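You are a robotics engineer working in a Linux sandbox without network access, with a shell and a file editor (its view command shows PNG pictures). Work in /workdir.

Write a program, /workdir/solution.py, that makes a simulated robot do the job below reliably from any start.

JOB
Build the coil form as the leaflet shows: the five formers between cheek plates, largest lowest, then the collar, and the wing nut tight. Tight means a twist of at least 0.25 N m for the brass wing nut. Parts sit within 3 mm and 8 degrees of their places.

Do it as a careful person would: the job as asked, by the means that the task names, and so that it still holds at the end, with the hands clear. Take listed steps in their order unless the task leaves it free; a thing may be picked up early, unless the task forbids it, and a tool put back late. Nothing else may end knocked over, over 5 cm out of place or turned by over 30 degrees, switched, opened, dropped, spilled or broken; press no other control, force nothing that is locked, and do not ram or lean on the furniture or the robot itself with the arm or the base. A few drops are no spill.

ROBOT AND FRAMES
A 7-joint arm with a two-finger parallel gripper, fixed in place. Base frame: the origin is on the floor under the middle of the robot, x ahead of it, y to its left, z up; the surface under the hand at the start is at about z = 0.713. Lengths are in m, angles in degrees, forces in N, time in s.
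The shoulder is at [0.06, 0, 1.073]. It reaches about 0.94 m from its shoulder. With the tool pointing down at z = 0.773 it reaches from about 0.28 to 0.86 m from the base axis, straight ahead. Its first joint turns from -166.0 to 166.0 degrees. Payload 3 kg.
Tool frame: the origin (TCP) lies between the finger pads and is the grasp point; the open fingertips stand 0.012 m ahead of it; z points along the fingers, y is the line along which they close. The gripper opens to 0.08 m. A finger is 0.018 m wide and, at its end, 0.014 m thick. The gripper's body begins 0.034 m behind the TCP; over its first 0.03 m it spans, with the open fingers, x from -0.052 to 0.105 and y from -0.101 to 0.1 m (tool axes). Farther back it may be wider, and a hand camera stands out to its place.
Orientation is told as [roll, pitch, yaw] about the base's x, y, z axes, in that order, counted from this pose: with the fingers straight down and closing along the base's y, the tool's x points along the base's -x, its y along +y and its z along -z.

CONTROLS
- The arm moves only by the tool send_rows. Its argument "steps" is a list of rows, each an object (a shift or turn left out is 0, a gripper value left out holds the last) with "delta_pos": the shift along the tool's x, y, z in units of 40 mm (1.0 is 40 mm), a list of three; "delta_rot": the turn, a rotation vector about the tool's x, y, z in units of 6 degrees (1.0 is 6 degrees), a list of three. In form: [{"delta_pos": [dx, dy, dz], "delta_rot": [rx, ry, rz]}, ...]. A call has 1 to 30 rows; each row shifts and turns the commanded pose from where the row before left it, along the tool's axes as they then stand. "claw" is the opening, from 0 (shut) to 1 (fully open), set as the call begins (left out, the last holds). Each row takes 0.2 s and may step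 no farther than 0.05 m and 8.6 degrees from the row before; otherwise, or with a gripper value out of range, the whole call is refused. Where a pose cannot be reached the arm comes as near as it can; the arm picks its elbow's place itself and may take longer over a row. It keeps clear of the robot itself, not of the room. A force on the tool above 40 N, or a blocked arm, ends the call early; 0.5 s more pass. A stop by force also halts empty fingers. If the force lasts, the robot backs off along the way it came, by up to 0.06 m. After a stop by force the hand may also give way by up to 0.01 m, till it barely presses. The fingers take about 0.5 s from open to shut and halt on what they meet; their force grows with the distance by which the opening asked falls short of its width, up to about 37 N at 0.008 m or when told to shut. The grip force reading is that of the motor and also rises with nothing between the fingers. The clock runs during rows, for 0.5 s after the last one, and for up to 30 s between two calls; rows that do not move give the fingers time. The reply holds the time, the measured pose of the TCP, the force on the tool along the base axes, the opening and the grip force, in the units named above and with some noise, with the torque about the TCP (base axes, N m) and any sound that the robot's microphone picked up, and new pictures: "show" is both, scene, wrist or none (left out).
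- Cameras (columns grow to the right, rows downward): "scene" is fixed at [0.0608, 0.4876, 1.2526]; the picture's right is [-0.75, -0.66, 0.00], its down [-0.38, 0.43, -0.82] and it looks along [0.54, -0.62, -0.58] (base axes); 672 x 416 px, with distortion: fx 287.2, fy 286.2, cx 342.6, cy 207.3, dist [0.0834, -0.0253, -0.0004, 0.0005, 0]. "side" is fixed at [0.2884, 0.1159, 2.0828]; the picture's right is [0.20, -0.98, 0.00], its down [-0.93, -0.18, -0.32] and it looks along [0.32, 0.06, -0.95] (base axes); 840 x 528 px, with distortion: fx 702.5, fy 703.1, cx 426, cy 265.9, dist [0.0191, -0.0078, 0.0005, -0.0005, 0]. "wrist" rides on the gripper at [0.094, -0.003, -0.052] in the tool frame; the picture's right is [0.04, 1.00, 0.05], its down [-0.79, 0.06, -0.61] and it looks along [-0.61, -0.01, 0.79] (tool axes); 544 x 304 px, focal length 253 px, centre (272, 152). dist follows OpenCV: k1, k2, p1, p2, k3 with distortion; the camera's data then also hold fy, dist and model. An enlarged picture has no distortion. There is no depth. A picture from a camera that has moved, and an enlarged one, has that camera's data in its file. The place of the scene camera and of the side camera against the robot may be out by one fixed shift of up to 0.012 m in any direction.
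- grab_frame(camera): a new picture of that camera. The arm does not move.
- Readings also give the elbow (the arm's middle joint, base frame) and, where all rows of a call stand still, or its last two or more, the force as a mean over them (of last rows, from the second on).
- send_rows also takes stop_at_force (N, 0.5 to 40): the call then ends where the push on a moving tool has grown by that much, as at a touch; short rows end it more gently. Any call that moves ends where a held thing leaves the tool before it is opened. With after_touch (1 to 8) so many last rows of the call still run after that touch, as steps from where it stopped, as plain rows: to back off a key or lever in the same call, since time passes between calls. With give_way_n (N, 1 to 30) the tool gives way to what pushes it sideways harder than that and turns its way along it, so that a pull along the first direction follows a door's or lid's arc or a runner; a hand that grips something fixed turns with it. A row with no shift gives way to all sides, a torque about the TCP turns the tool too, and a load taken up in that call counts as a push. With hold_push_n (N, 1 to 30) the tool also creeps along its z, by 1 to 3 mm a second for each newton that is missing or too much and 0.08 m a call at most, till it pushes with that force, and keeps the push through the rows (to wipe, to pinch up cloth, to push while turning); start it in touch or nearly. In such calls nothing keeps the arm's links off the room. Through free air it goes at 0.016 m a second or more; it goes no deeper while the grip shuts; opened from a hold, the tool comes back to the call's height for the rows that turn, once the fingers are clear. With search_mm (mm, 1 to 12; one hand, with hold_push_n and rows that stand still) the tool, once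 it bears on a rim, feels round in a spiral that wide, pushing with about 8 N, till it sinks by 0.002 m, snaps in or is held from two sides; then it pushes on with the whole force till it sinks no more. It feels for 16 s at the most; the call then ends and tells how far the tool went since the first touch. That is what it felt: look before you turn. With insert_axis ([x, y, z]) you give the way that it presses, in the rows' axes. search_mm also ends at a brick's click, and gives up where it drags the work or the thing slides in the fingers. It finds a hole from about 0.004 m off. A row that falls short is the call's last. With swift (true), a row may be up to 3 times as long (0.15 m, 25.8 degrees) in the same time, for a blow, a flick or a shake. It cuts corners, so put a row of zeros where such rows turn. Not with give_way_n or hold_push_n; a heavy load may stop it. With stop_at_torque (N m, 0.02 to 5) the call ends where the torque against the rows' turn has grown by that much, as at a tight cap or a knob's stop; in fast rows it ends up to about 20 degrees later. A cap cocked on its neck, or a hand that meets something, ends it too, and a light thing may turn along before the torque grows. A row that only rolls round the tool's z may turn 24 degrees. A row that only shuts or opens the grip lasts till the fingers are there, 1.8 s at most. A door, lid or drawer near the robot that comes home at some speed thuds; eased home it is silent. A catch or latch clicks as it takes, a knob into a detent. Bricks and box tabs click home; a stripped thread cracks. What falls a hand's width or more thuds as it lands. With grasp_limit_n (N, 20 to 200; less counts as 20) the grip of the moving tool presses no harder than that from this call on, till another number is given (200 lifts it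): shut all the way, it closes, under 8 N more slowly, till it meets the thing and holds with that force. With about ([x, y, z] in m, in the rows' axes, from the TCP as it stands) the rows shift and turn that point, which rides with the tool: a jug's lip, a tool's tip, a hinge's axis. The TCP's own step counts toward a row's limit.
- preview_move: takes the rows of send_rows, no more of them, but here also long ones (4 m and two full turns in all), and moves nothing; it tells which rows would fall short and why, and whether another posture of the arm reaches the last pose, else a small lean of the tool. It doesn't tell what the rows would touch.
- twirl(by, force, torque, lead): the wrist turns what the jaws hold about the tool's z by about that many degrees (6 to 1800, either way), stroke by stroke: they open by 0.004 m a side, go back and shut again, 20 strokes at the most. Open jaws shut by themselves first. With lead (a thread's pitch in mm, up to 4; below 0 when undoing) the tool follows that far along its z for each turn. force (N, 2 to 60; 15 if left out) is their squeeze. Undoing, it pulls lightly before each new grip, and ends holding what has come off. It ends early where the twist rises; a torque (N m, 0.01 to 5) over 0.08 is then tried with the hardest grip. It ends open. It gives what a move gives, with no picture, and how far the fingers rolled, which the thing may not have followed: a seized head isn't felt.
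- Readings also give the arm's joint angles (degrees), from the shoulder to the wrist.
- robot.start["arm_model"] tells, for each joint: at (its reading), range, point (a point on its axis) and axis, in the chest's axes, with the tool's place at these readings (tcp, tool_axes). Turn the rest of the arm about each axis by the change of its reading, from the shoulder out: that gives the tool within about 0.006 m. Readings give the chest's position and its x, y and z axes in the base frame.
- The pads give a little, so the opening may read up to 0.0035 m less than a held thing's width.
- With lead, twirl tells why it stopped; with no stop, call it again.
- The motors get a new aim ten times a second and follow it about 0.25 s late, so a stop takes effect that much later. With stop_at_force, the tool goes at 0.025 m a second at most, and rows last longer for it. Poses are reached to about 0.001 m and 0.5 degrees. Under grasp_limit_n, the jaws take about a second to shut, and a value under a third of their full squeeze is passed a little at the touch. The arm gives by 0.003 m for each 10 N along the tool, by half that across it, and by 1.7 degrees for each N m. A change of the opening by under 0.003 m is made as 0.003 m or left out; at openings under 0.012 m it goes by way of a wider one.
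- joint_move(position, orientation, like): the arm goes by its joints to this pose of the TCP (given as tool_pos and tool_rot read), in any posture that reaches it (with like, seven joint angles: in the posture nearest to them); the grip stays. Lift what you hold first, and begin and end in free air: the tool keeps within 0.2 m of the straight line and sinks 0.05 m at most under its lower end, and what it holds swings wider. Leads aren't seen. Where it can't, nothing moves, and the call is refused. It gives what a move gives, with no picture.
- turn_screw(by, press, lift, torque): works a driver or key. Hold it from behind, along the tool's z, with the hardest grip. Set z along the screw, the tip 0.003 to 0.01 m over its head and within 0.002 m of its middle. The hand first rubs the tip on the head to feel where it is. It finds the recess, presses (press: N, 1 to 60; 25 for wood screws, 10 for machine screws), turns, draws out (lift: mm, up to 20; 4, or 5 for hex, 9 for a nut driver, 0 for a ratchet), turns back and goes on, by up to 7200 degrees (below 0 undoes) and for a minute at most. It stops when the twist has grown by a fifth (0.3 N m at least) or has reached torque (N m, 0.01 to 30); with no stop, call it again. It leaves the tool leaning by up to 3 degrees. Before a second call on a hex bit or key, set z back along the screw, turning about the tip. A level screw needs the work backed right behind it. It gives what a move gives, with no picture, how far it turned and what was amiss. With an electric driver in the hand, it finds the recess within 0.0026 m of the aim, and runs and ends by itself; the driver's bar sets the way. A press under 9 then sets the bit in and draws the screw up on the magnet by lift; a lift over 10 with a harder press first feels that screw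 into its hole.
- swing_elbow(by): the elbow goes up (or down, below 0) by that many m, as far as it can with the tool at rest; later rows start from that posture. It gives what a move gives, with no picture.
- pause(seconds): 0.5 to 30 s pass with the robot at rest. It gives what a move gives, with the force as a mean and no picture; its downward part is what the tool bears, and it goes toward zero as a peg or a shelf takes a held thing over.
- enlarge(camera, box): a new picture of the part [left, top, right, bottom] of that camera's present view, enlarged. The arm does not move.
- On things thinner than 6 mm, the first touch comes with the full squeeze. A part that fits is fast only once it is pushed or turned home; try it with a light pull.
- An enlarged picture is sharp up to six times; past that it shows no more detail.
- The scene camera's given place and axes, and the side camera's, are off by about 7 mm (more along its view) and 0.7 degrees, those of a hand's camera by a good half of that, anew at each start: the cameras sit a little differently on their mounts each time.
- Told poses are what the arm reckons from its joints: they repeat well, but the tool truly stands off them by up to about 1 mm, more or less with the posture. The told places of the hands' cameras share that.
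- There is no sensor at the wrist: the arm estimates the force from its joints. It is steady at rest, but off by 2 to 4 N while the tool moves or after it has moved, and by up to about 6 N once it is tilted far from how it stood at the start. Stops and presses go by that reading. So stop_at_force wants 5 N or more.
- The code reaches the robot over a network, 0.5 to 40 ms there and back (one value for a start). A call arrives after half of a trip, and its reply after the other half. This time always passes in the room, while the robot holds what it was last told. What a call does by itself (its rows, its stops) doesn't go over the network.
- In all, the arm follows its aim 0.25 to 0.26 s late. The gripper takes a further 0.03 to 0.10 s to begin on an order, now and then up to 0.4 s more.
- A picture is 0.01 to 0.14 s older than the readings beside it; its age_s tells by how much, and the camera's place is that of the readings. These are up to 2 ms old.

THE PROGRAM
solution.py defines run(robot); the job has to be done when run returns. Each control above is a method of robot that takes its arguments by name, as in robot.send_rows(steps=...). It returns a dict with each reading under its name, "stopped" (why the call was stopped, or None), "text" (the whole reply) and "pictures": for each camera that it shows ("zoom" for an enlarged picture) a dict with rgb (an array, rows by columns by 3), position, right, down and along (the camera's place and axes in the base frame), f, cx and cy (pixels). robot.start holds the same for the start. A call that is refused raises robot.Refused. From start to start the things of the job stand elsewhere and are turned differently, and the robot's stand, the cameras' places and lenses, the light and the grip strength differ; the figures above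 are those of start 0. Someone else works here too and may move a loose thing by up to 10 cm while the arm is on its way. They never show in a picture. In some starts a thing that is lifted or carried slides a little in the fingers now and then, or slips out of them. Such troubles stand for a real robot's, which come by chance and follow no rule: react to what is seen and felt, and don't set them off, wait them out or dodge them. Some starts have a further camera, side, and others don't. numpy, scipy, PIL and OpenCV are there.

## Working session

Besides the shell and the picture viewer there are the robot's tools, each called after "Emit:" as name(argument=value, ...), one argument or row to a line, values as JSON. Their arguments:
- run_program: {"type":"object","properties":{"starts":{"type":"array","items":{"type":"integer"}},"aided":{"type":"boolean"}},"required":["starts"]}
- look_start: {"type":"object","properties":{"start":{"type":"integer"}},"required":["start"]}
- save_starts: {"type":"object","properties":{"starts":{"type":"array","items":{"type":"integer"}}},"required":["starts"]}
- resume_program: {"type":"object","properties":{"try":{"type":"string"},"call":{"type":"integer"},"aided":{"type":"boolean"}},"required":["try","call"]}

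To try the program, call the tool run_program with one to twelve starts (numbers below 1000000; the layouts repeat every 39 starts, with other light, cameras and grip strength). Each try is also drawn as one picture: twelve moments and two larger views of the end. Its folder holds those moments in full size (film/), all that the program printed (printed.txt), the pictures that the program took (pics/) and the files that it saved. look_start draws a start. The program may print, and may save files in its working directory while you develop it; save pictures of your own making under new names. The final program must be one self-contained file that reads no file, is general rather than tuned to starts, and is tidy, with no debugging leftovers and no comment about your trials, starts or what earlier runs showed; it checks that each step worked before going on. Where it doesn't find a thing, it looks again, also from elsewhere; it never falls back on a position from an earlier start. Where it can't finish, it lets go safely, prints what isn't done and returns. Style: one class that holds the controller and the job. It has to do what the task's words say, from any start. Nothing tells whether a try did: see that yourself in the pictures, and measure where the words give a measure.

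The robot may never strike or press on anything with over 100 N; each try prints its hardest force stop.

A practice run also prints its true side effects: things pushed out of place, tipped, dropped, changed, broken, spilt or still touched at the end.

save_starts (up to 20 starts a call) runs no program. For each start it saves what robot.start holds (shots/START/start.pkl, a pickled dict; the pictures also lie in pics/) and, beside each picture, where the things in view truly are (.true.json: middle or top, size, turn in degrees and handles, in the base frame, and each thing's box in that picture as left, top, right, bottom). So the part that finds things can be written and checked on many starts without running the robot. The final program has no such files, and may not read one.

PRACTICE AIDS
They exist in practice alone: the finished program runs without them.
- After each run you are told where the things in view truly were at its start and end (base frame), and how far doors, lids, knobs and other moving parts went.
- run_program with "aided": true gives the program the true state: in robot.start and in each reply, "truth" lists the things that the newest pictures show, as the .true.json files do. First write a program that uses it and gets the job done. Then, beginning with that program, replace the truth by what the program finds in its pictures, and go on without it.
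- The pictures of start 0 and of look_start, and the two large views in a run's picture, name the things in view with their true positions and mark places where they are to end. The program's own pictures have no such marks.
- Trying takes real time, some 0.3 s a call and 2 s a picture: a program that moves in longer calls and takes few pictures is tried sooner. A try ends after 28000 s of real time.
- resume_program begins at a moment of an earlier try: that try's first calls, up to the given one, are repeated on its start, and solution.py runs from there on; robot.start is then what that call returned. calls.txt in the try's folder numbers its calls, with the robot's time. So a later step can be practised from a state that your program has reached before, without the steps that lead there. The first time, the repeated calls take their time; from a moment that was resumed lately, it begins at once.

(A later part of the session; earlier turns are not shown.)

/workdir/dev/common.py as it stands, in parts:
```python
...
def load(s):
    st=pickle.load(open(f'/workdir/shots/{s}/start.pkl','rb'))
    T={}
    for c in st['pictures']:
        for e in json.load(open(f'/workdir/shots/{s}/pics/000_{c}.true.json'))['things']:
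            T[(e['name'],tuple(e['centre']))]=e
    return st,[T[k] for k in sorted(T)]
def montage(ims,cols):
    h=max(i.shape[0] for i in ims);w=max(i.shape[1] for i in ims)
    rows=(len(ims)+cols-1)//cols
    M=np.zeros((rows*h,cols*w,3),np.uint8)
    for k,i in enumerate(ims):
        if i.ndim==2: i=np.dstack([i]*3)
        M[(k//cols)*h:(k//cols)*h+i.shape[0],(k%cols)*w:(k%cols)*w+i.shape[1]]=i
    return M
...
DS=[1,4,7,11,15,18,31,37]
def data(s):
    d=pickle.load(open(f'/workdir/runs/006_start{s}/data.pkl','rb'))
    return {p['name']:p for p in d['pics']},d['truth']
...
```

View /workdir/dev/a.png

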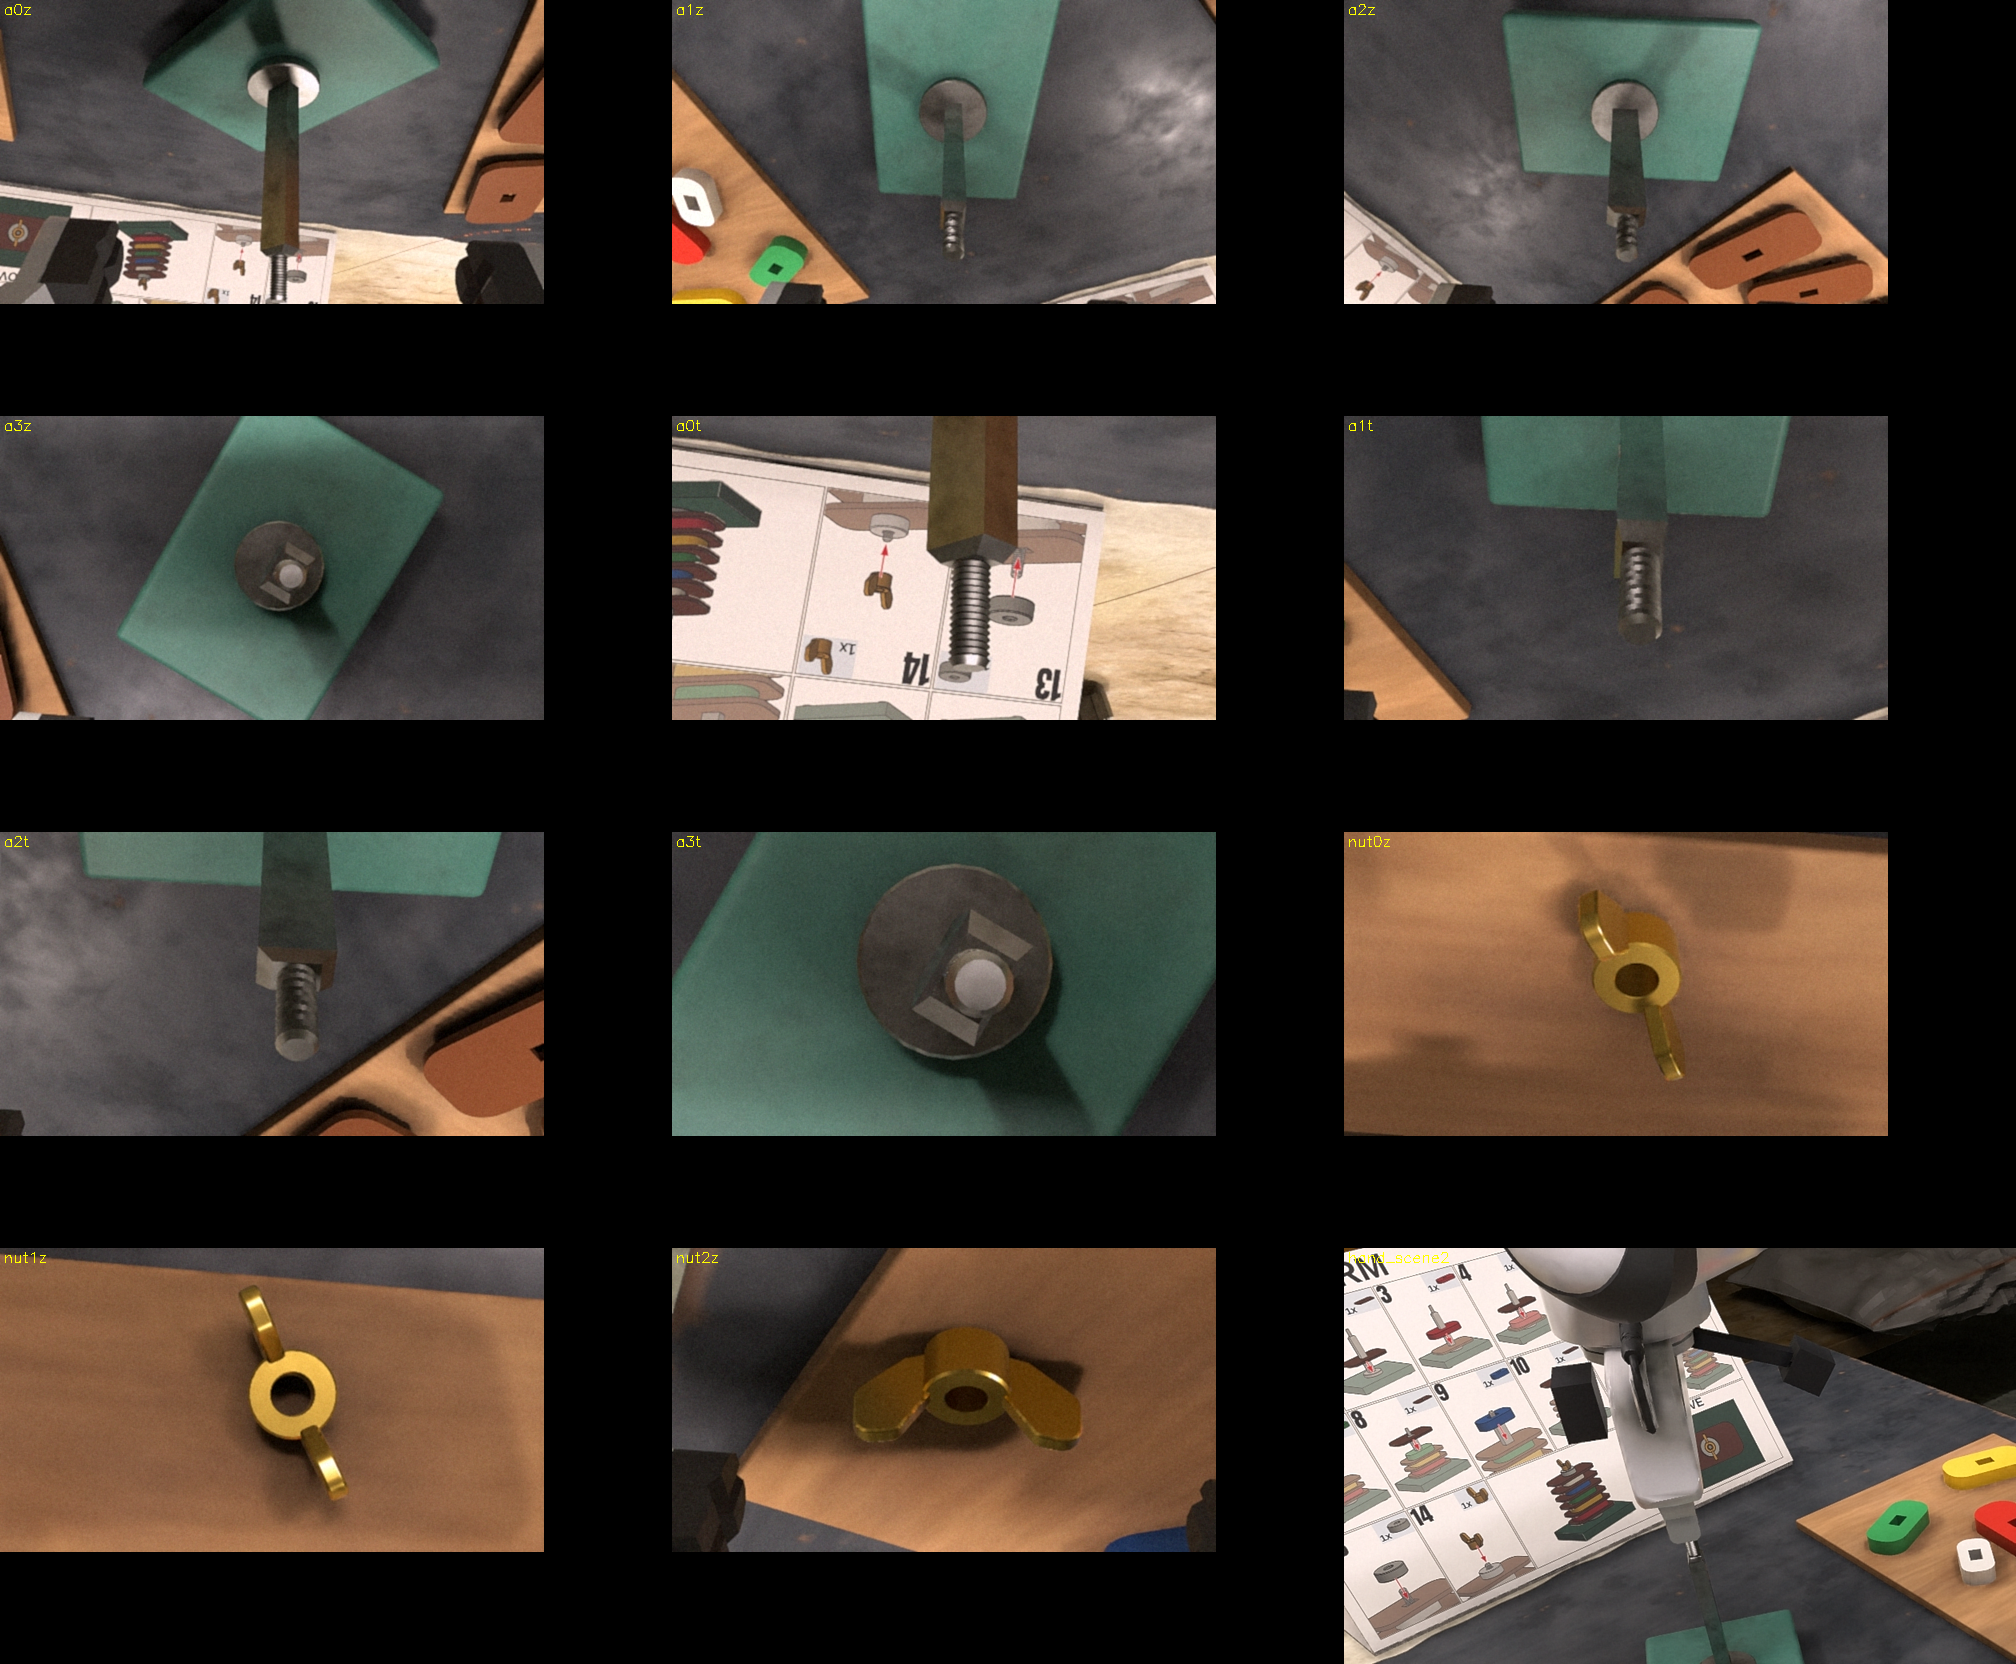

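```bash
cd /workdir; cat > src/a_geometry.py <<'E'
"""Builds the coil form: plates and formers on the arbor, then the collar and the wing nut."""
import itertools

import cv2
import numpy as np
from scipy.optimize import least_squares
from scipy.spatial import ConvexHull
from scipy.spatial.transform import Rotation

MM = 0.001
UP = np.array([0.0, 0.0, 1.0])


# ---------------------------------------------------------------- poses, as 4 x 4 matrices

def frame(axes=np.eye(3), origin=(0, 0, 0)):
    pose = np.eye(4)
    pose[:3, :3], pose[:3, 3] = axes, origin
    return pose


def shift(x=0.0, y=0.0, z=0.0):
    return frame(origin=(x, y, z))


def turn(x=0.0, y=0.0, z=0.0):
    """A turn by a rotation vector in degrees."""
    return frame(cv2.Rodrigues(np.radians([float(x), float(y), float(z)]))[0])


def inverse(pose):
    return np.linalg.inv(pose)


def carry(pose, points):
    return np.asarray(points) @ pose[:3, :3].T + pose[:3, 3]


def rotation_vector(pose):
    return Rotation.from_matrix(pose[:3, :3]).as_rotvec(degrees=True)


def yaw_of(pose):
    return np.degrees(np.arctan2(-pose[0, 1], pose[1, 1]))


def tilt_of(pose):
    return np.degrees(np.arccos(np.clip(pose[2, 2], -1, 1)))


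def spun(pose, degrees):
    """The pose turned about the vertical through its own origin."""
    return frame((turn(z=degrees) @ pose)[:3, :3], pose[:3, 3])


def apart(a, b):
    """Level distance between two poses."""
    return np.hypot(*(a[:2, 3] - b[:2, 3]))


def unit(vectors):
    return vectors / np.maximum(np.linalg.norm(vectors, axis=-1, keepdims=True), 1e-12)


# ---------------------------------------------------------------- shapes

def outline(length, width, radius, z):
    """The corners of a level rectangle with rounded corners."""
    arc = np.linspace(0, np.pi / 2, 9 if radius else 1)
    corners = []
    for quarter, (sx, sy) in enumerate([(1, 1), (-1, 1), (-1, -1), (1, -1)]):
        for angle in arc + quarter * np.pi / 2:
            corners.append((sx * (length / 2 - radius) + radius * np.cos(angle),
                            sy * (width / 2 - radius) + radius * np.sin(angle), z))
    return np.array(corners)


def circle(diameter, z):
    return outline(diameter, diameter, diameter / 2, z)


def box(x, y, z):
    return np.array(list(itertools.product(x, y, z)), float)


def faces_of(corners):
    """The planes that bound the convex hull of some corners."""
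    return np.unique(ConvexHull(corners).equations.round(7), axis=0)


def build_shape(solids, rims, scale, spacing):
    """A union of convex solids, given by their corners in mm, with rims drawn on level faces.

    Each sample of its edges holds a point, the piece of edge it stands for and the normals
    of the two faces that meet there. A rim comes with 1 if it faces up and -1 if down.
    """
    solids = [np.vstack(corners) * MM * scale for corners in solids]
    lines = []
    for corners in solids:
        hull = ConvexHull(corners)
        for face, (triangle, neighbours) in enumerate(zip(hull.simplices, hull.neighbors)):
            for k, other in enumerate(neighbours):
                first, second = hull.equations[[face, other], :3]
                if other > face and first @ second < 0.9999:
                    lines.append((*corners[np.delete(triangle, k)], first, second))
    for rim, facing in rims:
        rim = rim * MM * scale
        lines += [(a, b, facing * UP, 0 * UP) for a, b in zip(rim, np.roll(rim, 1, 0))]
    edges = []
    for a, b, first, second in lines:
        count = int(np.ceil(np.linalg.norm(b - a) / (spacing * MM * scale) - 1e-6))
        edges += [(a + (b - a) * (k + 0.5) / count, (b - a) / count, first, second)
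                  for k in range(count)]
    corners = np.vstack(solids)
    return {"edges": np.array(edges), "solids": [faces_of(c) for c in solids],
            "corners": corners, "radius": np.linalg.norm(corners, axis=1).max()}


def hidden(faces, points, eye, margin):
    """Which points a convex solid, grown by a margin, hides from the eye."""
    near = points @ faces[:, :3].T + faces[:, 3] - margin
    slope = near - (faces[:, :3] @ eye + faces[:, 3] - margin)
    crossing = near / np.where(slope == 0, 1e-12, slope)
    enters = np.where(slope >= 0, crossing, 0).max(1)
    leaves = np.where(slope < 0, crossing, 1).min(1)
    return np.maximum(enters, 0) < np.minimum(leaves, 1)


def seen_edges(shape, pose, eye, covers=()):
    """The outline and the creases that the eye sees: points and pieces, in the shape's frame."""
    points, pieces, first, second = shape["edges"].transpose(1, 0, 2)
    local_eye = carry(inverse(pose), eye)
    sight = local_eye - points
    one, two = (first * sight).sum(1) > 0, (second * sight).sum(1) > 0
    drawn = (one != two) | (one & ((first * second).sum(1) < 0.85))
    points, pieces = points[drawn], pieces[drawn]
    seen = np.ones(len(points), bool)
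    for faces in shape["solids"]:
        seen &= ~hidden(faces, points, local_eye, -0.03 * MM)
    for cover, place in covers:
        back = inverse(place)
        for faces in cover["solids"]:
            seen &= ~hidden(faces, carry(back @ pose, points), carry(back, eye), 0.7 * MM)
    return points[seen], pieces[seen]


# ---------------------------------------------------------------- pictures

def make_view(picture):
    """A picture together with the pose of its camera as told."""
    axes = np.column_stack([picture["right"], picture["down"], picture["along"]])
    told = frame(Rotation.from_matrix(axes).as_matrix(), picture["position"])
    image = cv2.GaussianBlur(np.asarray(picture["rgb"], np.float32), (0, 0), 0.7)
    return dict(picture, told=told, camera=told, image=image, covers=[])


def project(view, points):
    local = (np.asarray(points) - view["camera"][:3, 3]) @ view["camera"][:3, :3]
    depth = np.maximum(local[..., 2], 1e-3)
    x, y = local[..., 0] / depth, local[..., 1] / depth
    if "dist" in view:
        square = np.minimum(x * x + y * y, 2.5)
        gain = 1 + view["dist"][0] * square + view["dist"][1] * square ** 2
        x, y = x * gain, y * gain
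    return np.stack([view["cx"] - 0.5 + view["f"] * x,
                     view["cy"] - 0.5 + view.get("fy", view["f"]) * y], -1)


def in_picture(view, pixels, border=3):
    rows, columns = view["image"].shape[:2]
    return ((pixels >= border) & (pixels < [columns - border, rows - border])).all(-1)


def sample(view, pixels):
    pixels = pixels.astype(np.float32)
    return cv2.remap(view["image"], pixels[..., 0], pixels[..., 1], cv2.INTER_LINEAR,
                     borderMode=cv2.BORDER_REPLICATE)


def trace(view, shape, pose, reach):
    """Looks across each expected edge, as far as reach, for the edge in the picture.

    Returns the shape's points, where they were found, the edges' normals, the size of a
    pixel there, how clear each find is (0 to 1) and the length it stands for.
    """
    points, pieces = seen_edges(shape, pose, view["camera"][:3, 3], view["covers"])
    inside = in_picture(view, project(view, carry(pose, points)))
    points, pieces = points[inside], pieces[inside]
    if len(points) < 2:
        return None
    pixels = project(view, carry(pose, points))
    along = project(view, carry(pose, points + pieces)) - pixels
    size = carry(inverse(view["camera"]) @ pose, points)[:, 2] / view["f"]
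    length = np.linalg.norm(along, axis=1) * size
    along = unit(along)
    normal = along[:, ::-1] * [-1, 1]
    span = np.maximum(reach / size, 1.5)[:, None]
    steps = np.arange(-np.ceil(span.max()) - 2, np.ceil(span.max()) + 2.1, 0.5)
    line = pixels[:, None] + steps[:, None] * normal[:, None]
    profile = np.mean([sample(view, line + k * along[:, None]) for k in (-3, -1.5, 0, 1.5, 3)], 0)
    slope = np.linalg.norm(profile[:, 2:] - profile[:, :-2], axis=2)
    before, peak, after, steps = slope[:, :-2], slope[:, 1:-1], slope[:, 2:], steps[2:-2]
    clear = ((peak > before) & (peak >= after) & (abs(steps) <= span)) * peak ** 2 / (peak ** 2 + 16)
    best = np.arange(len(points)), (clear * np.exp(-(steps / span) ** 2)).argmax(1)
    offset = steps + 0.25 * (before - after) / np.minimum(before - 2 * peak + after, -1e-6)
    found = pixels + np.where(clear > 0, offset, 0)[best][:, None] * normal
    return points, found, normal, size, clear[best], length


def adjust(sightings, values, reaches, prior):
    """Varies the values till the (view, shape, pose) triples they give lie on the edges seen."""
    for reach in np.multiply(reaches, MM):
        traces = [trace(*sighting, reach) for sighting in sightings(values)]

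        def misfit(trial):
            errors = [prior(trial)]
            for (view, _, pose), edge in zip(sightings(trial), traces):
                if edge is not None:
                    points, found, normal, size, clear, length = edge
                    off = ((project(view, carry(pose, points)) - found) * normal).sum(1) * size
                    off /= np.maximum(reach / 4, size / 3)
                    errors.append(np.sign(off) * np.sqrt(np.log1p(off ** 2) * clear * length / (4 * MM)))
            return np.concatenate(errors)

        values = least_squares(misfit, values, max_nfev=6).x
    return values
E
cat > dev/dims.py <<'E'
import sys; sys.path[:0]=['/workdir/dev','/workdir/src']
from common import data,DS,montage,lab,pickle
from a_geometry import *
np.set_printoptions(suppress=True,linewidth=200,precision=2)
cal=pickle.load(open('/workdir/dev/cal0.pkl','rb'))
def fixm(x): return shift(*x[:3]*MM)@turn(*x[3:6])
def draw(view,shape,pose,im=None,z=1,col=(0,0,255)):
    if im is None: im=cv2.resize(view['rgb'][...,::-1].copy(),None,fx=z,fy=z,interpolation=cv2.INTER_CUBIC)
    P,T=seen_edges(shape,pose,view['camera'][:3,3],view['covers'])
    for u in (project(view,carry(pose,P))+.5)*z-.5:
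        if abs(u).max()<5000: cv2.circle(im,tuple(int(a*16) for a in u),8,col,-1,cv2.LINE_AA,4)
    return im
def calib(s,k=None):
    c=(cal[s,'plate']+cal[s,'coil former'])/2 if k is None else cal[s,k]
    return np.r_[c[:3]*1e3,np.degrees(c[3:6])],cal[s,'plate'][10]/.108
def arbor(d,s):
    hb,bev,df,hf,pl,pw,h1,tl,tw,h2,ds,dt,ch=d
    return build_shape([[outline(150,110,2,0),outline(150,110,2,hb-bev),outline(150-2*bev,110-2*bev,1,hb)],[circle(df,hb),circle(df,hf)],[outline(pl,pw,0,hf),outline(pl,pw,0,h1),outline(tl,tw,0,h2)],[circle(ds,h2),circle(ds,148.5-ch),circle(dt,148.5)]],[],s,2)
def ortho(v,pose,half,res):
    a=np.arange(-half[0],half[0]+1e-9,res); b=np.arange(half[1],-half[1]-1e-9,-res); X,Y=np.meshgrid(a,b)
    uv=project(v,carry(pose,np.dstack([X,Y,0*X]))).astype(np.float32)
    return cv2.remap(v['rgb'][...,::-1].copy(),uv[...,0],uv[...,1],cv2.INTER_CUBIC)
if __name__=='__main__':
  ims=[];im2=[]
  for s in DS:
    D,T=data(s); e=[e for e in T if 'arbor' in e['name']][0]
    f0,sc=calib(s)
    V=[make_view(D[k]) for k in D if k[:3]=='arb' and 'z' in k]
    P0=shift(*e['centre'][:2],e['foot_top_z'][0])@turn(z=e['yaw']+90)
    sh=arbor([25,1,40,30,15.8,9.8,122,10,8,127,8,6,1],sc)
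    def S(x):
        F=fixm(x); P=P0@shift(*x[6:9]*MM)@turn(z=x[9])
        for v in V: v['camera']=v['told']@F
        return [(v,sh,P) for v in V]
    x0=np.r_[f0,0,0,0,0]
    x=adjust(S,x0,[4,3,2,1],lambda x:(x-x0)*np.r_[[30]*3,30,30,3,0,0,0,0])
    print(s,'%.3f'%sc,e['size'],x-x0)
    P=S(x)[0][2]
    if s in(1,7,18): ims+=[draw(v,sh,P) for v in V[:6]]
    pickle.dump((x,P),open(f'/workdir/dev/arb{s}.pkl','wb'))
  cv2.imwrite('/workdir/dev/a.png',montage(ims[:12],3))
E
time python dev/dims.py
```

```text
1 0.999 [0.11, 0.15, 0.149] [-0.02 -0.02 -0.03  0.07 -0.09 -0.02 -0.28  0.51 -4.34  0.14]
4 1.021 [0.112, 0.153, 0.152] [ 0.01  0.02 -0.05  0.02  0.03 -0.1   0.93 -0.2  -5.12 -0.38]
7 1.001 [0.11, 0.15, 0.149] [-0.02 -0.02 -0.05  0.06  0.06  0.02  0.15 -0.68 -5.22  0.28]
11 1.089 [0.119, 0.162, 0.161] [ 0.01  0.02 -0.04  0.1   0.04 -0.39  0.57  0.49 -7.13 -0.21]
15 0.929 [0.102, 0.14, 0.138] [ 0.01  0.04 -0.08  0.09  0.02 -0.13  0.07  0.37 -4.4  -0.29]
18 0.984 [0.108, 0.148, 0.146] [ 0.02 -0.02 -0.07  0.06 -0.04  0.07 -0.86  0.41 -5.79  0.31]
31 0.928 [0.102, 0.139, 0.138] [ 0.   -0.02 -0.05  0.11 -0.04 -0.38 -0.11  0.63 -5.55  0.66]
37 0.922 [0.102, 0.139, 0.137] [ 0.03 -0.02 -0.02  0.02 -0.03 -0.12  0.06  0.71 -5.08  0.04]
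real	0m4.354s
user	0m7.822s
sys	0m0.156s
```

View /workdir/dev/a.png

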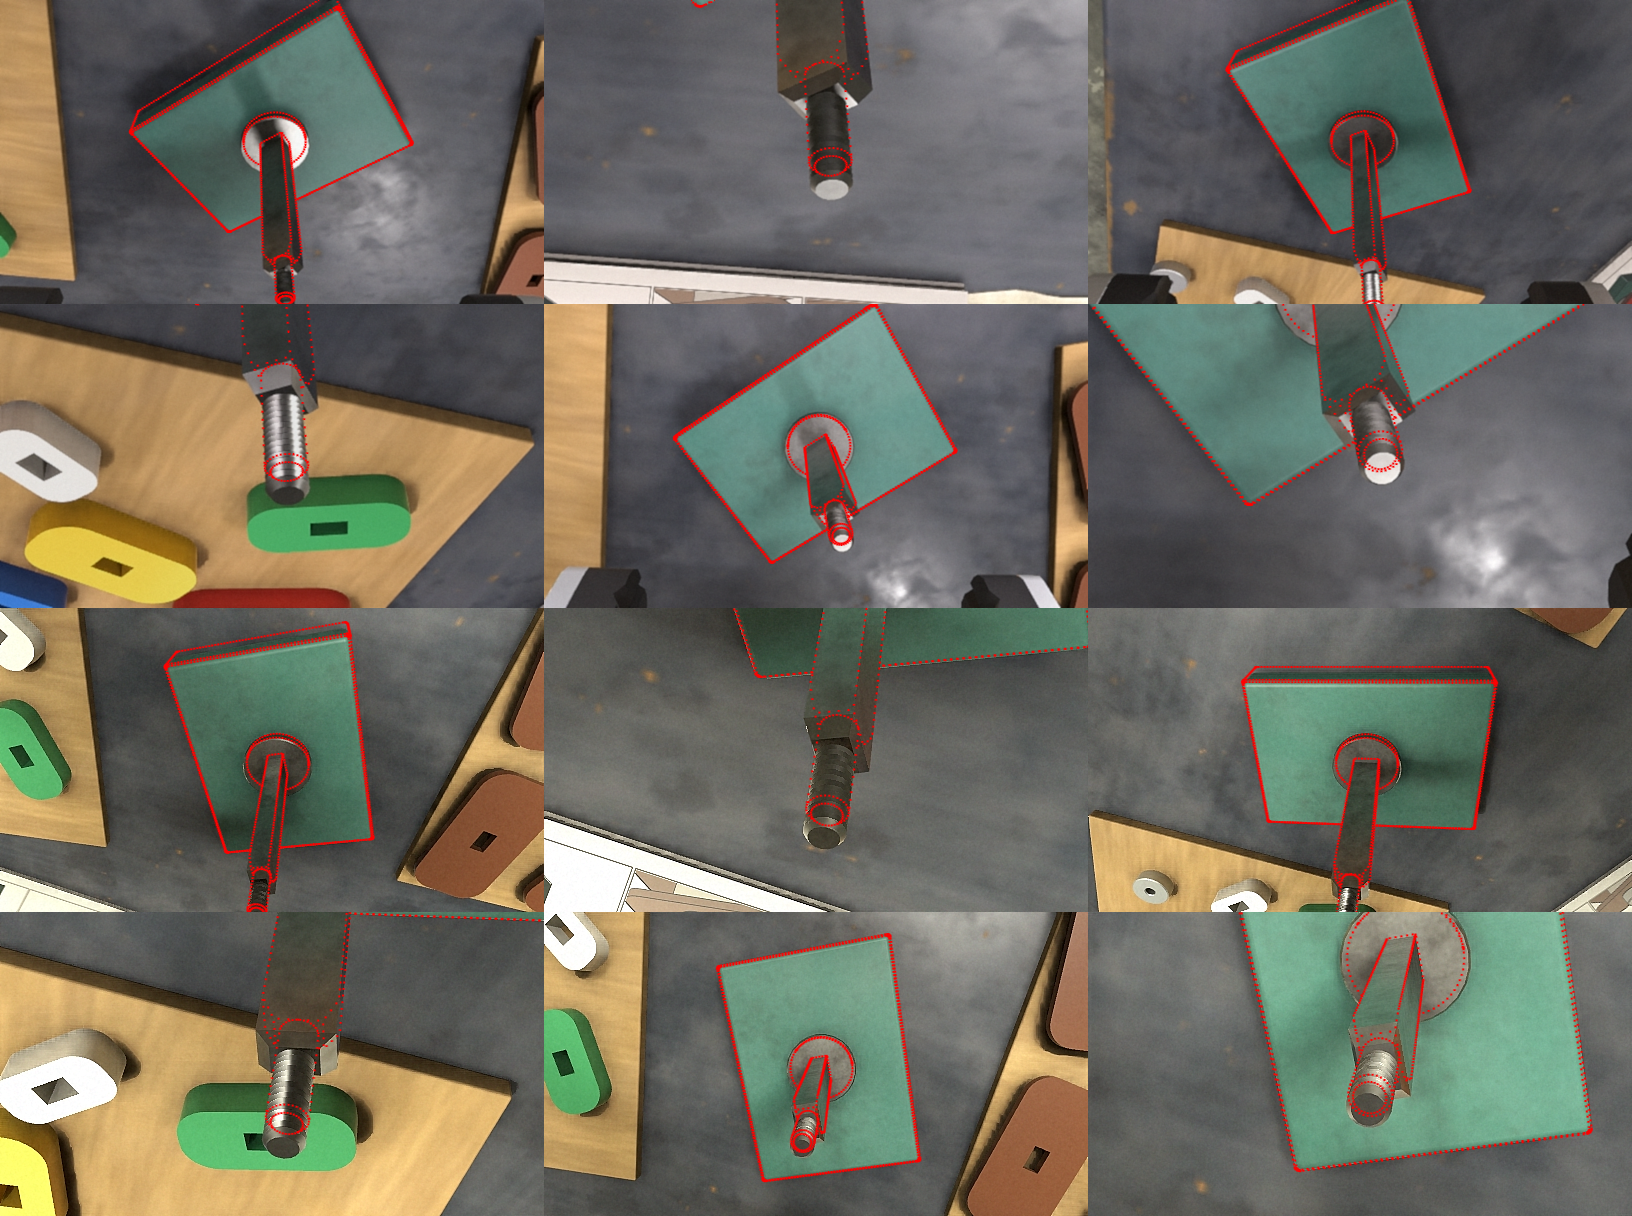

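```bash
cd /workdir; cat > dev/dims2.py <<'E'
import os; os.environ['OPENBLAS_NUM_THREADS']='1'
from dims import *
d=np.array([20,.6,44,30,15.8,9.8,124,10.5,7.5,127,8,5.8,1.1])
C=[]
for s in DS:
    D,T=data(s); e=[e for e in T if 'arbor' in e['name']][0]; f0,sc=calib(s)
    V=[make_view(D[k]) for k in D if k[:3]=='arb' and 'z' in k]
    C.append(dict(s=s,V=V,sc=sc,x0=np.r_[f0,0,0,0,0],x=np.r_[f0,0,0,0,0],P0=shift(*e['centre'][:2],e['foot_top_z'][0])@turn(z=e['yaw']+90)))
def fit(c,reaches):
    sh=arbor(d,c['sc'])
    def S(x):
        F=fixm(x); P=c['P0']@shift(*x[6:9]*MM)@turn(z=x[9])
        for v in c['V']: v['camera']=v['told']@F
        return [(v,sh,P) for v in c['V']]
    c['x']=adjust(S,c['x'],reaches,lambda x:(x-c['x0'])*np.r_[[10]*3,10,10,3,0,0,0,0]); c['P']=S(c['x'])[0][2]
def score(d,zr):
    t=0;n=0
    for c in C:
        sh=arbor(d,c['sc']); z=sh['edges'][:,0,2]/MM/c['sc']; sh['edges']=sh['edges'][(z>zr[0])&(z<zr[1])]
        for v in c['V'][(1 if zr[0]>100 else 0)::2]:
            P,T=seen_edges(sh,c['P'],v['camera'][:3,3])
            if len(P)<2: continue
            u=project(v,carry(c['P'],P)); a=project(v,carry(c['P'],P+T))-u; L=np.linalg.norm(a,axis=1)*in_picture(v,u); nn=unit(a)[:,::-1]*[-1,1]
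            g=np.linalg.norm(sample(v,(u+nn*.5)[None])[0]-sample(v,(u-nn*.5)[None])[0],axis=1)
            t+=(L*g/(g+15)).sum(); n+=L.sum()
    return t/n
Z=[(10,23),(10,23),(24,31),(24,31),(101,123),(101,123),(122,130),(122,130),(122,130),(122,130),(129,150),(146,150),(146,150)]
for c in C: fit(c,[3,2,1])
for it,st in enumerate([.6,.3,.15]):
    for k in range(13):
        if k==1: continue
        o=np.arange(-3,4)*st; sc=[score(d+np.eye(13)[k]*a,Z[k]) for a in o]; d[k]+=o[np.argmax(sc)]
    for c in C: fit(c,[1,.6])
    print(d)
for c in C: print(c['s'],c['x']-c['x0'])
ims=[]
for c in C[:3:2]: ims+=[draw(v,arbor(d,c['sc']),c['P']) for v in c['V'][:6]]
cv2.imwrite('/workdir/dev/a.png',montage(ims[:12],3))
E
time python dev/dims2.py
```

```text
[ 20.    0.6  42.8  29.4  16.4   9.8 125.8  11.7   5.7 125.2   8.    5.8   1.1]
[ 20.    0.6  42.5  30.   16.1  10.1 126.4  10.8   4.8 125.2   8.    6.1   1.7]
[ 20.     0.6   42.5   30.15  15.95  10.1  126.4   10.35   4.35 125.05   8.     5.95   1.7 ]
1 [ 0.12 -0.08 -0.13  0.02 -0.11  0.06 -0.27  0.42  0.45  0.08]
4 [ 0.14  0.45 -0.82  0.06  0.01 -0.11  0.84 -0.27  0.13 -0.37]
7 [-0.36 -0.33 -0.02 -0.04  0.12 -0.14  0.11 -0.68 -0.61  0.57]
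11 [ 0.23  0.13 -0.86  0.1   0.01 -0.2   0.54  0.49 -1.65 -0.48]
15 [ 0.19  0.4  -1.01  0.11 -0.   -0.07  0.08  0.26  0.62 -0.34]
18 [ 0.29 -0.06 -0.48 -0.05 -0.11  0.12 -0.79  0.43 -0.42  0.25]
31 [ 0.11  0.07 -0.61  0.16 -0.06 -0.31 -0.04  0.57 -1.39  0.54]
37 [ 0.36 -0.42 -0.21 -0.03 -0.1   0.03  0.02  0.63 -0.91 -0.13]
real	0m54.898s
user	0m54.725s
sys	0m0.156s
```

View /workdir/dev/a.png

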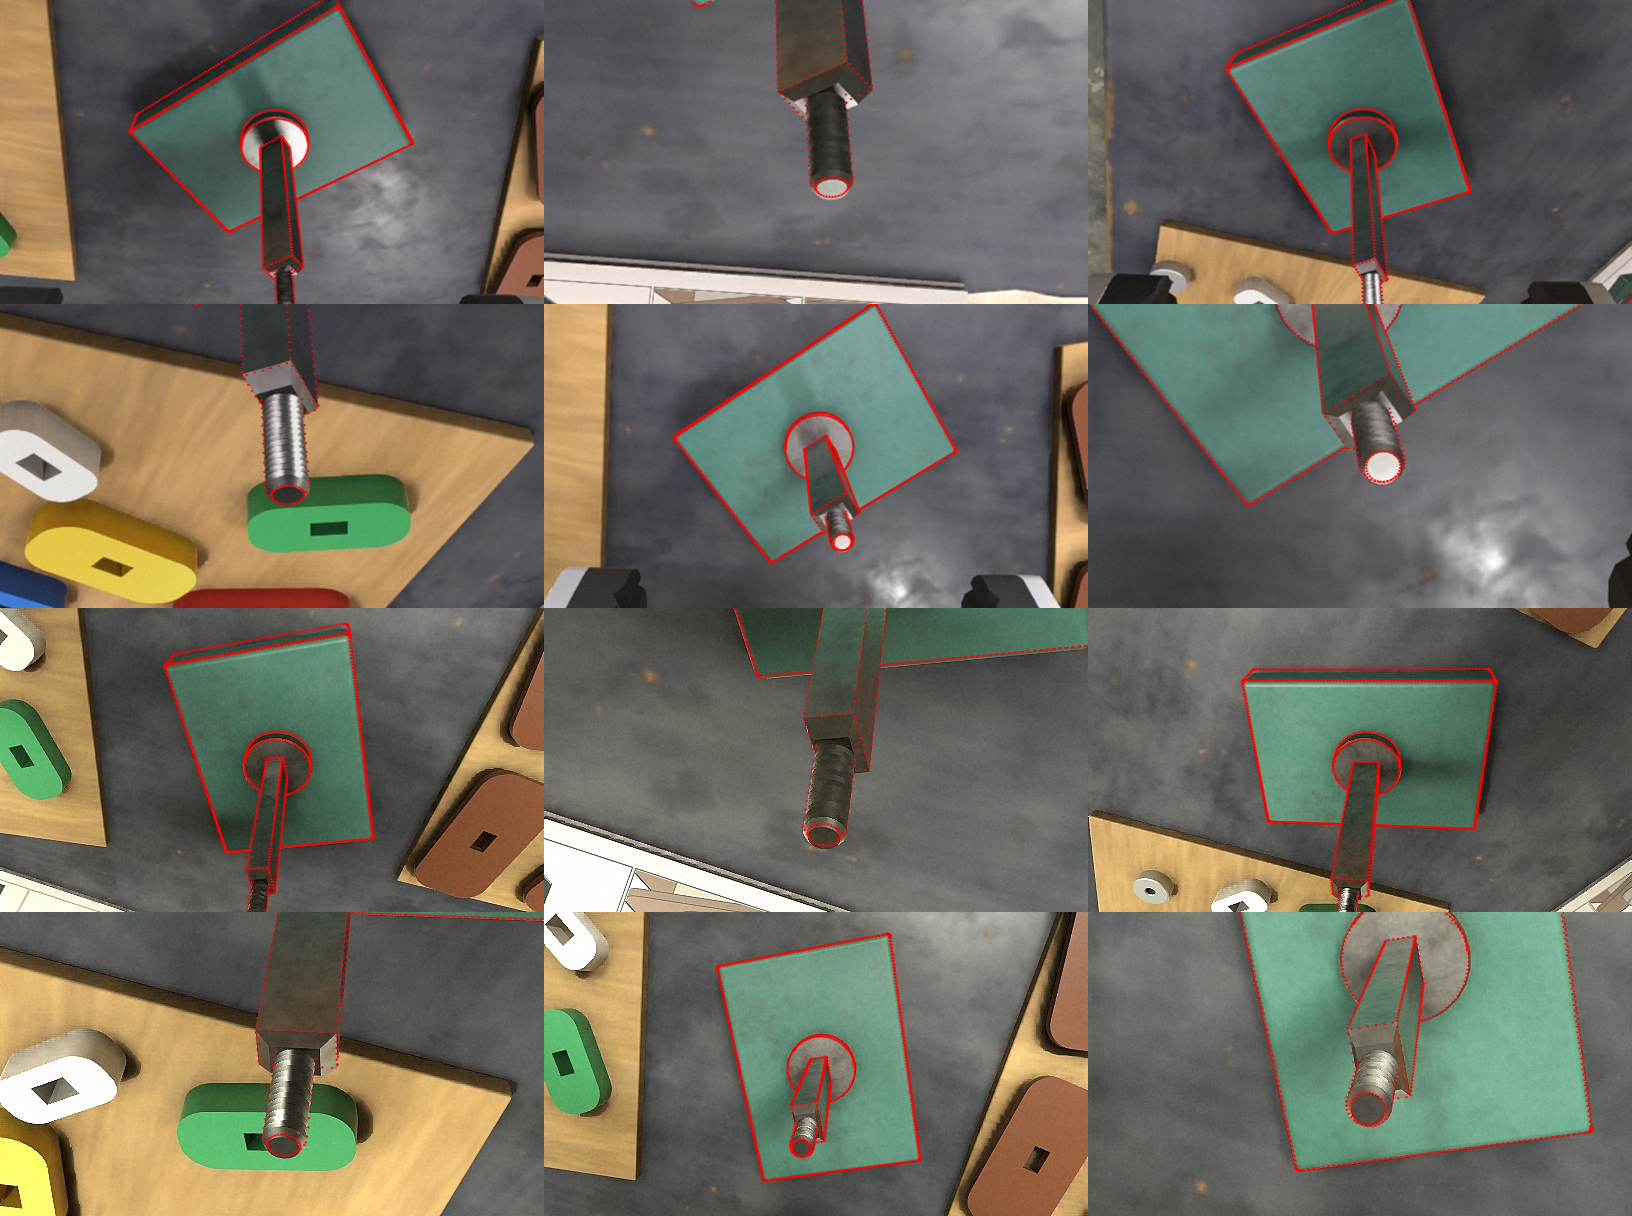

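```bash
cd /workdir; cat > dev/dims3.py <<'E'
import os; os.environ['OPENBLAS_NUM_THREADS']='1'
from dims import *
def arb(d,s):
    h1,tl,tw,h2,dt,ch,H,df,hf,bev,hb=d
    return build_shape([[outline(150,110,2,0),outline(150,110,2,hb-bev),outline(150-2*bev,110-2*bev,1,hb)],[circle(df,hb),circle(df,hf)],[outline(16,10,0,hf),outline(16,10,0,h1),outline(tl,tw,0,h2)],[circle(8,h1),circle(8,H-ch),circle(dt,H)]],[],s,2)
def collar(d,s):
    D,H,c,b1,b2,bc=d
    return build_shape([[circle(D,0.5),circle(D,H-c),circle(D-2*c,H)]],[(circle(b1,H),1)],s,1.5)
def nut(d,s):
    D,H,b,t=d[:4]; W=d[4:].reshape(-1,2)
    return build_shape([[circle(D,0.3),circle(D,H)]]+[[[(sg*x,y,z) for x,z in W for y in (-t/2,t/2)]] for sg in(1,-1)],[(circle(b,H),1),(circle(b,0.3),-1)],s,1.5)
def run(name,make,d,steps,sel,dof,zr=None,show=8,keep=()):
    C=[]
    for s in DS:
        D,T=data(s); e=[e for e in T if name in e['name']][0]; f0,sc=calib(s)
        V=[make_view(D[k]) for k in D if k[:3]==name[:3] and 'z' in k]
        P0=shift(*e['centre'][:2],e['foot_top_z'][0])@turn(z=e['yaw']+(90 if name=='arbor' else 0))
        c=dict(s=s,V=V,sc=sc,x0=np.r_[f0,np.zeros(6)],x=np.r_[f0,np.zeros(6)],P0=P0,e=e)
        C.append(c)
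    def fit(c,reaches):
        sh=make(d,c['sc'])
        def S(x):
            F=fixm(x); P=c['P0']@fixm(x[6:])
            for v in c['V']: v['camera']=v['told']@F
            return [(v,sh,P) for v in c['V']]
        w=0.1 if c['e']['tilt'] else 30
        c['x']=adjust(S,c['x'],reaches,lambda x:(x-c['x0'])*np.r_[[10]*3,10,10,10,0,0,0,w,w,.1]); c['P']=S(c['x'])[0][2]
    def score(d,zr,C):
        t=0;n=0
        for c in C:
            sh=make(d,c['sc']); z=sh['edges'][:,0,2]/MM/c['sc']; sh['edges']=sh['edges'][(z>zr[0])&(z<zr[1])]
            for v in c['V']:
                P,T=seen_edges(sh,c['P'],v['camera'][:3,3])
                if len(P)<2: continue
                u=project(v,carry(c['P'],P)); a=project(v,carry(c['P'],P+T))-u; L=np.linalg.norm(a,axis=1)*in_picture(v,u); nn=unit(a)[:,::-1]*[-1,1]
                g=np.linalg.norm(sample(v,(u+nn*.5)[None])[0]-sample(v,(u-nn*.5)[None])[0],axis=1)
                t+=(L*g/(g+8)).sum(); n+=L.sum()
        return t/n
    for c in C:
        e=c['e']
        if e['tilt']:
            best=(0,)
            for v in c['V']: v['camera']=v['told']@fixm(c['x'])
            for yaw in range(0,360,6):
                for roll in (-20,0,20):
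                    c['P']=shift(*e['centre'])@turn(z=yaw)@turn(x=90)@turn(z=roll)@shift(z=-.011*c['sc'])
                    sc=score(d,(-1,200),[c])
                    if sc>best[0]: best=(sc,yaw,roll,c['P'])
            print(e,best[:3]); c['P0']=best[3]
        fit(c,[3,2,1,.6])
    for st in steps:
        for k in range(len(d)):
            if k in keep: continue
            o=np.arange(-2,3)*st; sc=[score(d+np.eye(len(d))[k]*a,zr[k] if zr else (-1,200),C) for a in o]; d[k]+=o[np.argmax(sc)]
        for c in C: fit(c,[1,.6])
        print(d)
    for c in C: print(c['s'],(c['x']-c['x0'])[6:])
    return C
if sys.argv[1]=='a':
    d=np.array([126.4,11,5,129,6,1.5,148.7,42.3,30,.6,20]); run('arbor',arb,d,[.2,.1],0,0,[(122,130)]*4+[(146,151)]*3+[(24,31)]*2+[(10,23)]*2,keep=(9,))
    d=np.array([32,11,.7,10,9,.5]); run('collar',collar,d,[.2,.1],0,0,keep=(1,4,5))
else:
    d=np.array([18,12,9,3.3, 7,2.5, 12,3, 19,9,22.5,15,22,20, 19,22,15,20.5,7,12],float); C=run('nut',nut,d,[.6,.4,.3,.15],0,0)
    ims=[draw(v,nut(d,c['sc']),c['P']) for c in [C[i] for i in (0,1,4,6)] for v in c['V'][:3]]
    cv2.imwrite('/workdir/dev/a.png',montage(ims[:12],3))
E
(time python dev/dims3.py a) > /tmp/a.txt 2>&1 & time python dev/dims3.py n; wait; cat /tmp/a.txt
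```

```text
{'name': 'brass wing nut', 'centre': [0.609, 0.2, 0.719], 'size': [0.046, 0.018, 0.022], 'yaw': -103.0, 'tilt': 90, 'foot_top_z': [0.709, 0.728]} (np.float64(0.42782684584361136), 258, 0)
{'name': 'brass wing nut', 'centre': [0.581, 0.201, 0.72], 'size': [0.042, 0.017, 0.02], 'yaw': -140.0, 'tilt': 90, 'foot_top_z': [0.712, 0.728]} (np.float64(0.5422824450457029), 222, 0)
{'name': 'brass wing nut', 'centre': [0.566, 0.202, 0.72], 'size': [0.042, 0.017, 0.02], 'yaw': -26.0, 'tilt': 90, 'foot_top_z': [0.711, 0.728]} (np.float64(0.48111336818350436), 336, 0)
[18.  12.   9.   3.3  7.6  1.3 12.6  3.  19.6  9.6 22.5 13.8 21.4 19.4 19.  22.  13.8 21.1  7.6 12. ]
[18.  12.   9.   3.3  6.8  1.3 12.6  3.  19.6  9.6 22.5 13.8 21.4 19.4 19.  22.  13.4 21.1  7.2 11.6]
[17.7 12.   9.   3.6  6.5  1.6 12.6  3.  19.6  9.6 22.5 13.8 21.4 19.4 19.  22.  13.4 21.1  7.2 11.3]
[17.7  12.    8.85  3.6   6.5   1.6  12.45  3.   19.6   9.6  22.5  13.8  21.4  19.4  19.   22.   13.4  20.95  6.9  11.15]
1 [ 0.05 -0.39 -1.55  0.01 -0.    0.47]
4 [ 1.52 -0.28 -0.9   1.6  -1.76  0.04]
7 [-0.2   0.25  1.21  0.    0.   -0.06]
11 [ 0.29 -0.07 -0.74 -0.    0.   -0.02]
15 [ 1.25 -0.23 -0.18  1.44 -2.65  0.65]
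18 [ 0.44 -0.95 -0.35 -0.    0.    0.57]
31 [ 0.57 -1.29 -0.71 -0.65 -2.38  1.18]
37 [ 0.05 -0.31 -0.32  0.   -0.   -0.32]
[126.4  10.6   5.4 129.4   6.2   1.5 148.9  42.5  30.    0.6  20. ]
[126.4  10.4   5.6 129.5   6.2   1.5 149.   42.5  30.1   0.6  20. ]
1 [-0.33  0.38  0.4  -0.03  0.05  0.08]
4 [ 0.95 -0.28 -0.11 -0.   -0.12 -0.33]
7 [ 0.12 -0.77 -0.74 -0.09  0.    0.58]
11 [ 0.65  0.48 -1.67  0.04 -0.11 -0.5 ]
15 [ 0.03  0.25  0.54  0.    0.05 -0.36]
18 [-0.84  0.45 -0.51  0.03  0.09  0.22]
31 [-0.07  0.59 -1.19  0.02  0.02  0.51]
37 [ 0.05  0.72 -0.98  0.12 -0.05 -0.08]
[32.  11.   0.7 10.4  9.   0.5]
[32.  11.   0.8 10.3  9.   0.5]
1 [ 0.01 -0.19  0.33 -0.    0.    0.28]
4 [0.55 1.13 0.29 0.   0.   0.25]
7 [-0.51 -0.12 -0.16  0.    0.    0.06]
11 [0.3  0.23 0.24 0.   0.   0.26]
15 [ 0.06  0.1  -0.01  0.   -0.   -0.72]
18 [-0.6  -0.59  0.09  0.   -0.    0.48]
31 [-0.14 -0.68 -0.78 -0.    0.   -0.48]
37 [-0.16  0.03  0.25 -0.    0.    0.12]

real	0m24.476s
user	0m24.211s
sys	0m0.240s
real	0m27.398s
user	0m51.291s
sys	0m0.348s
```

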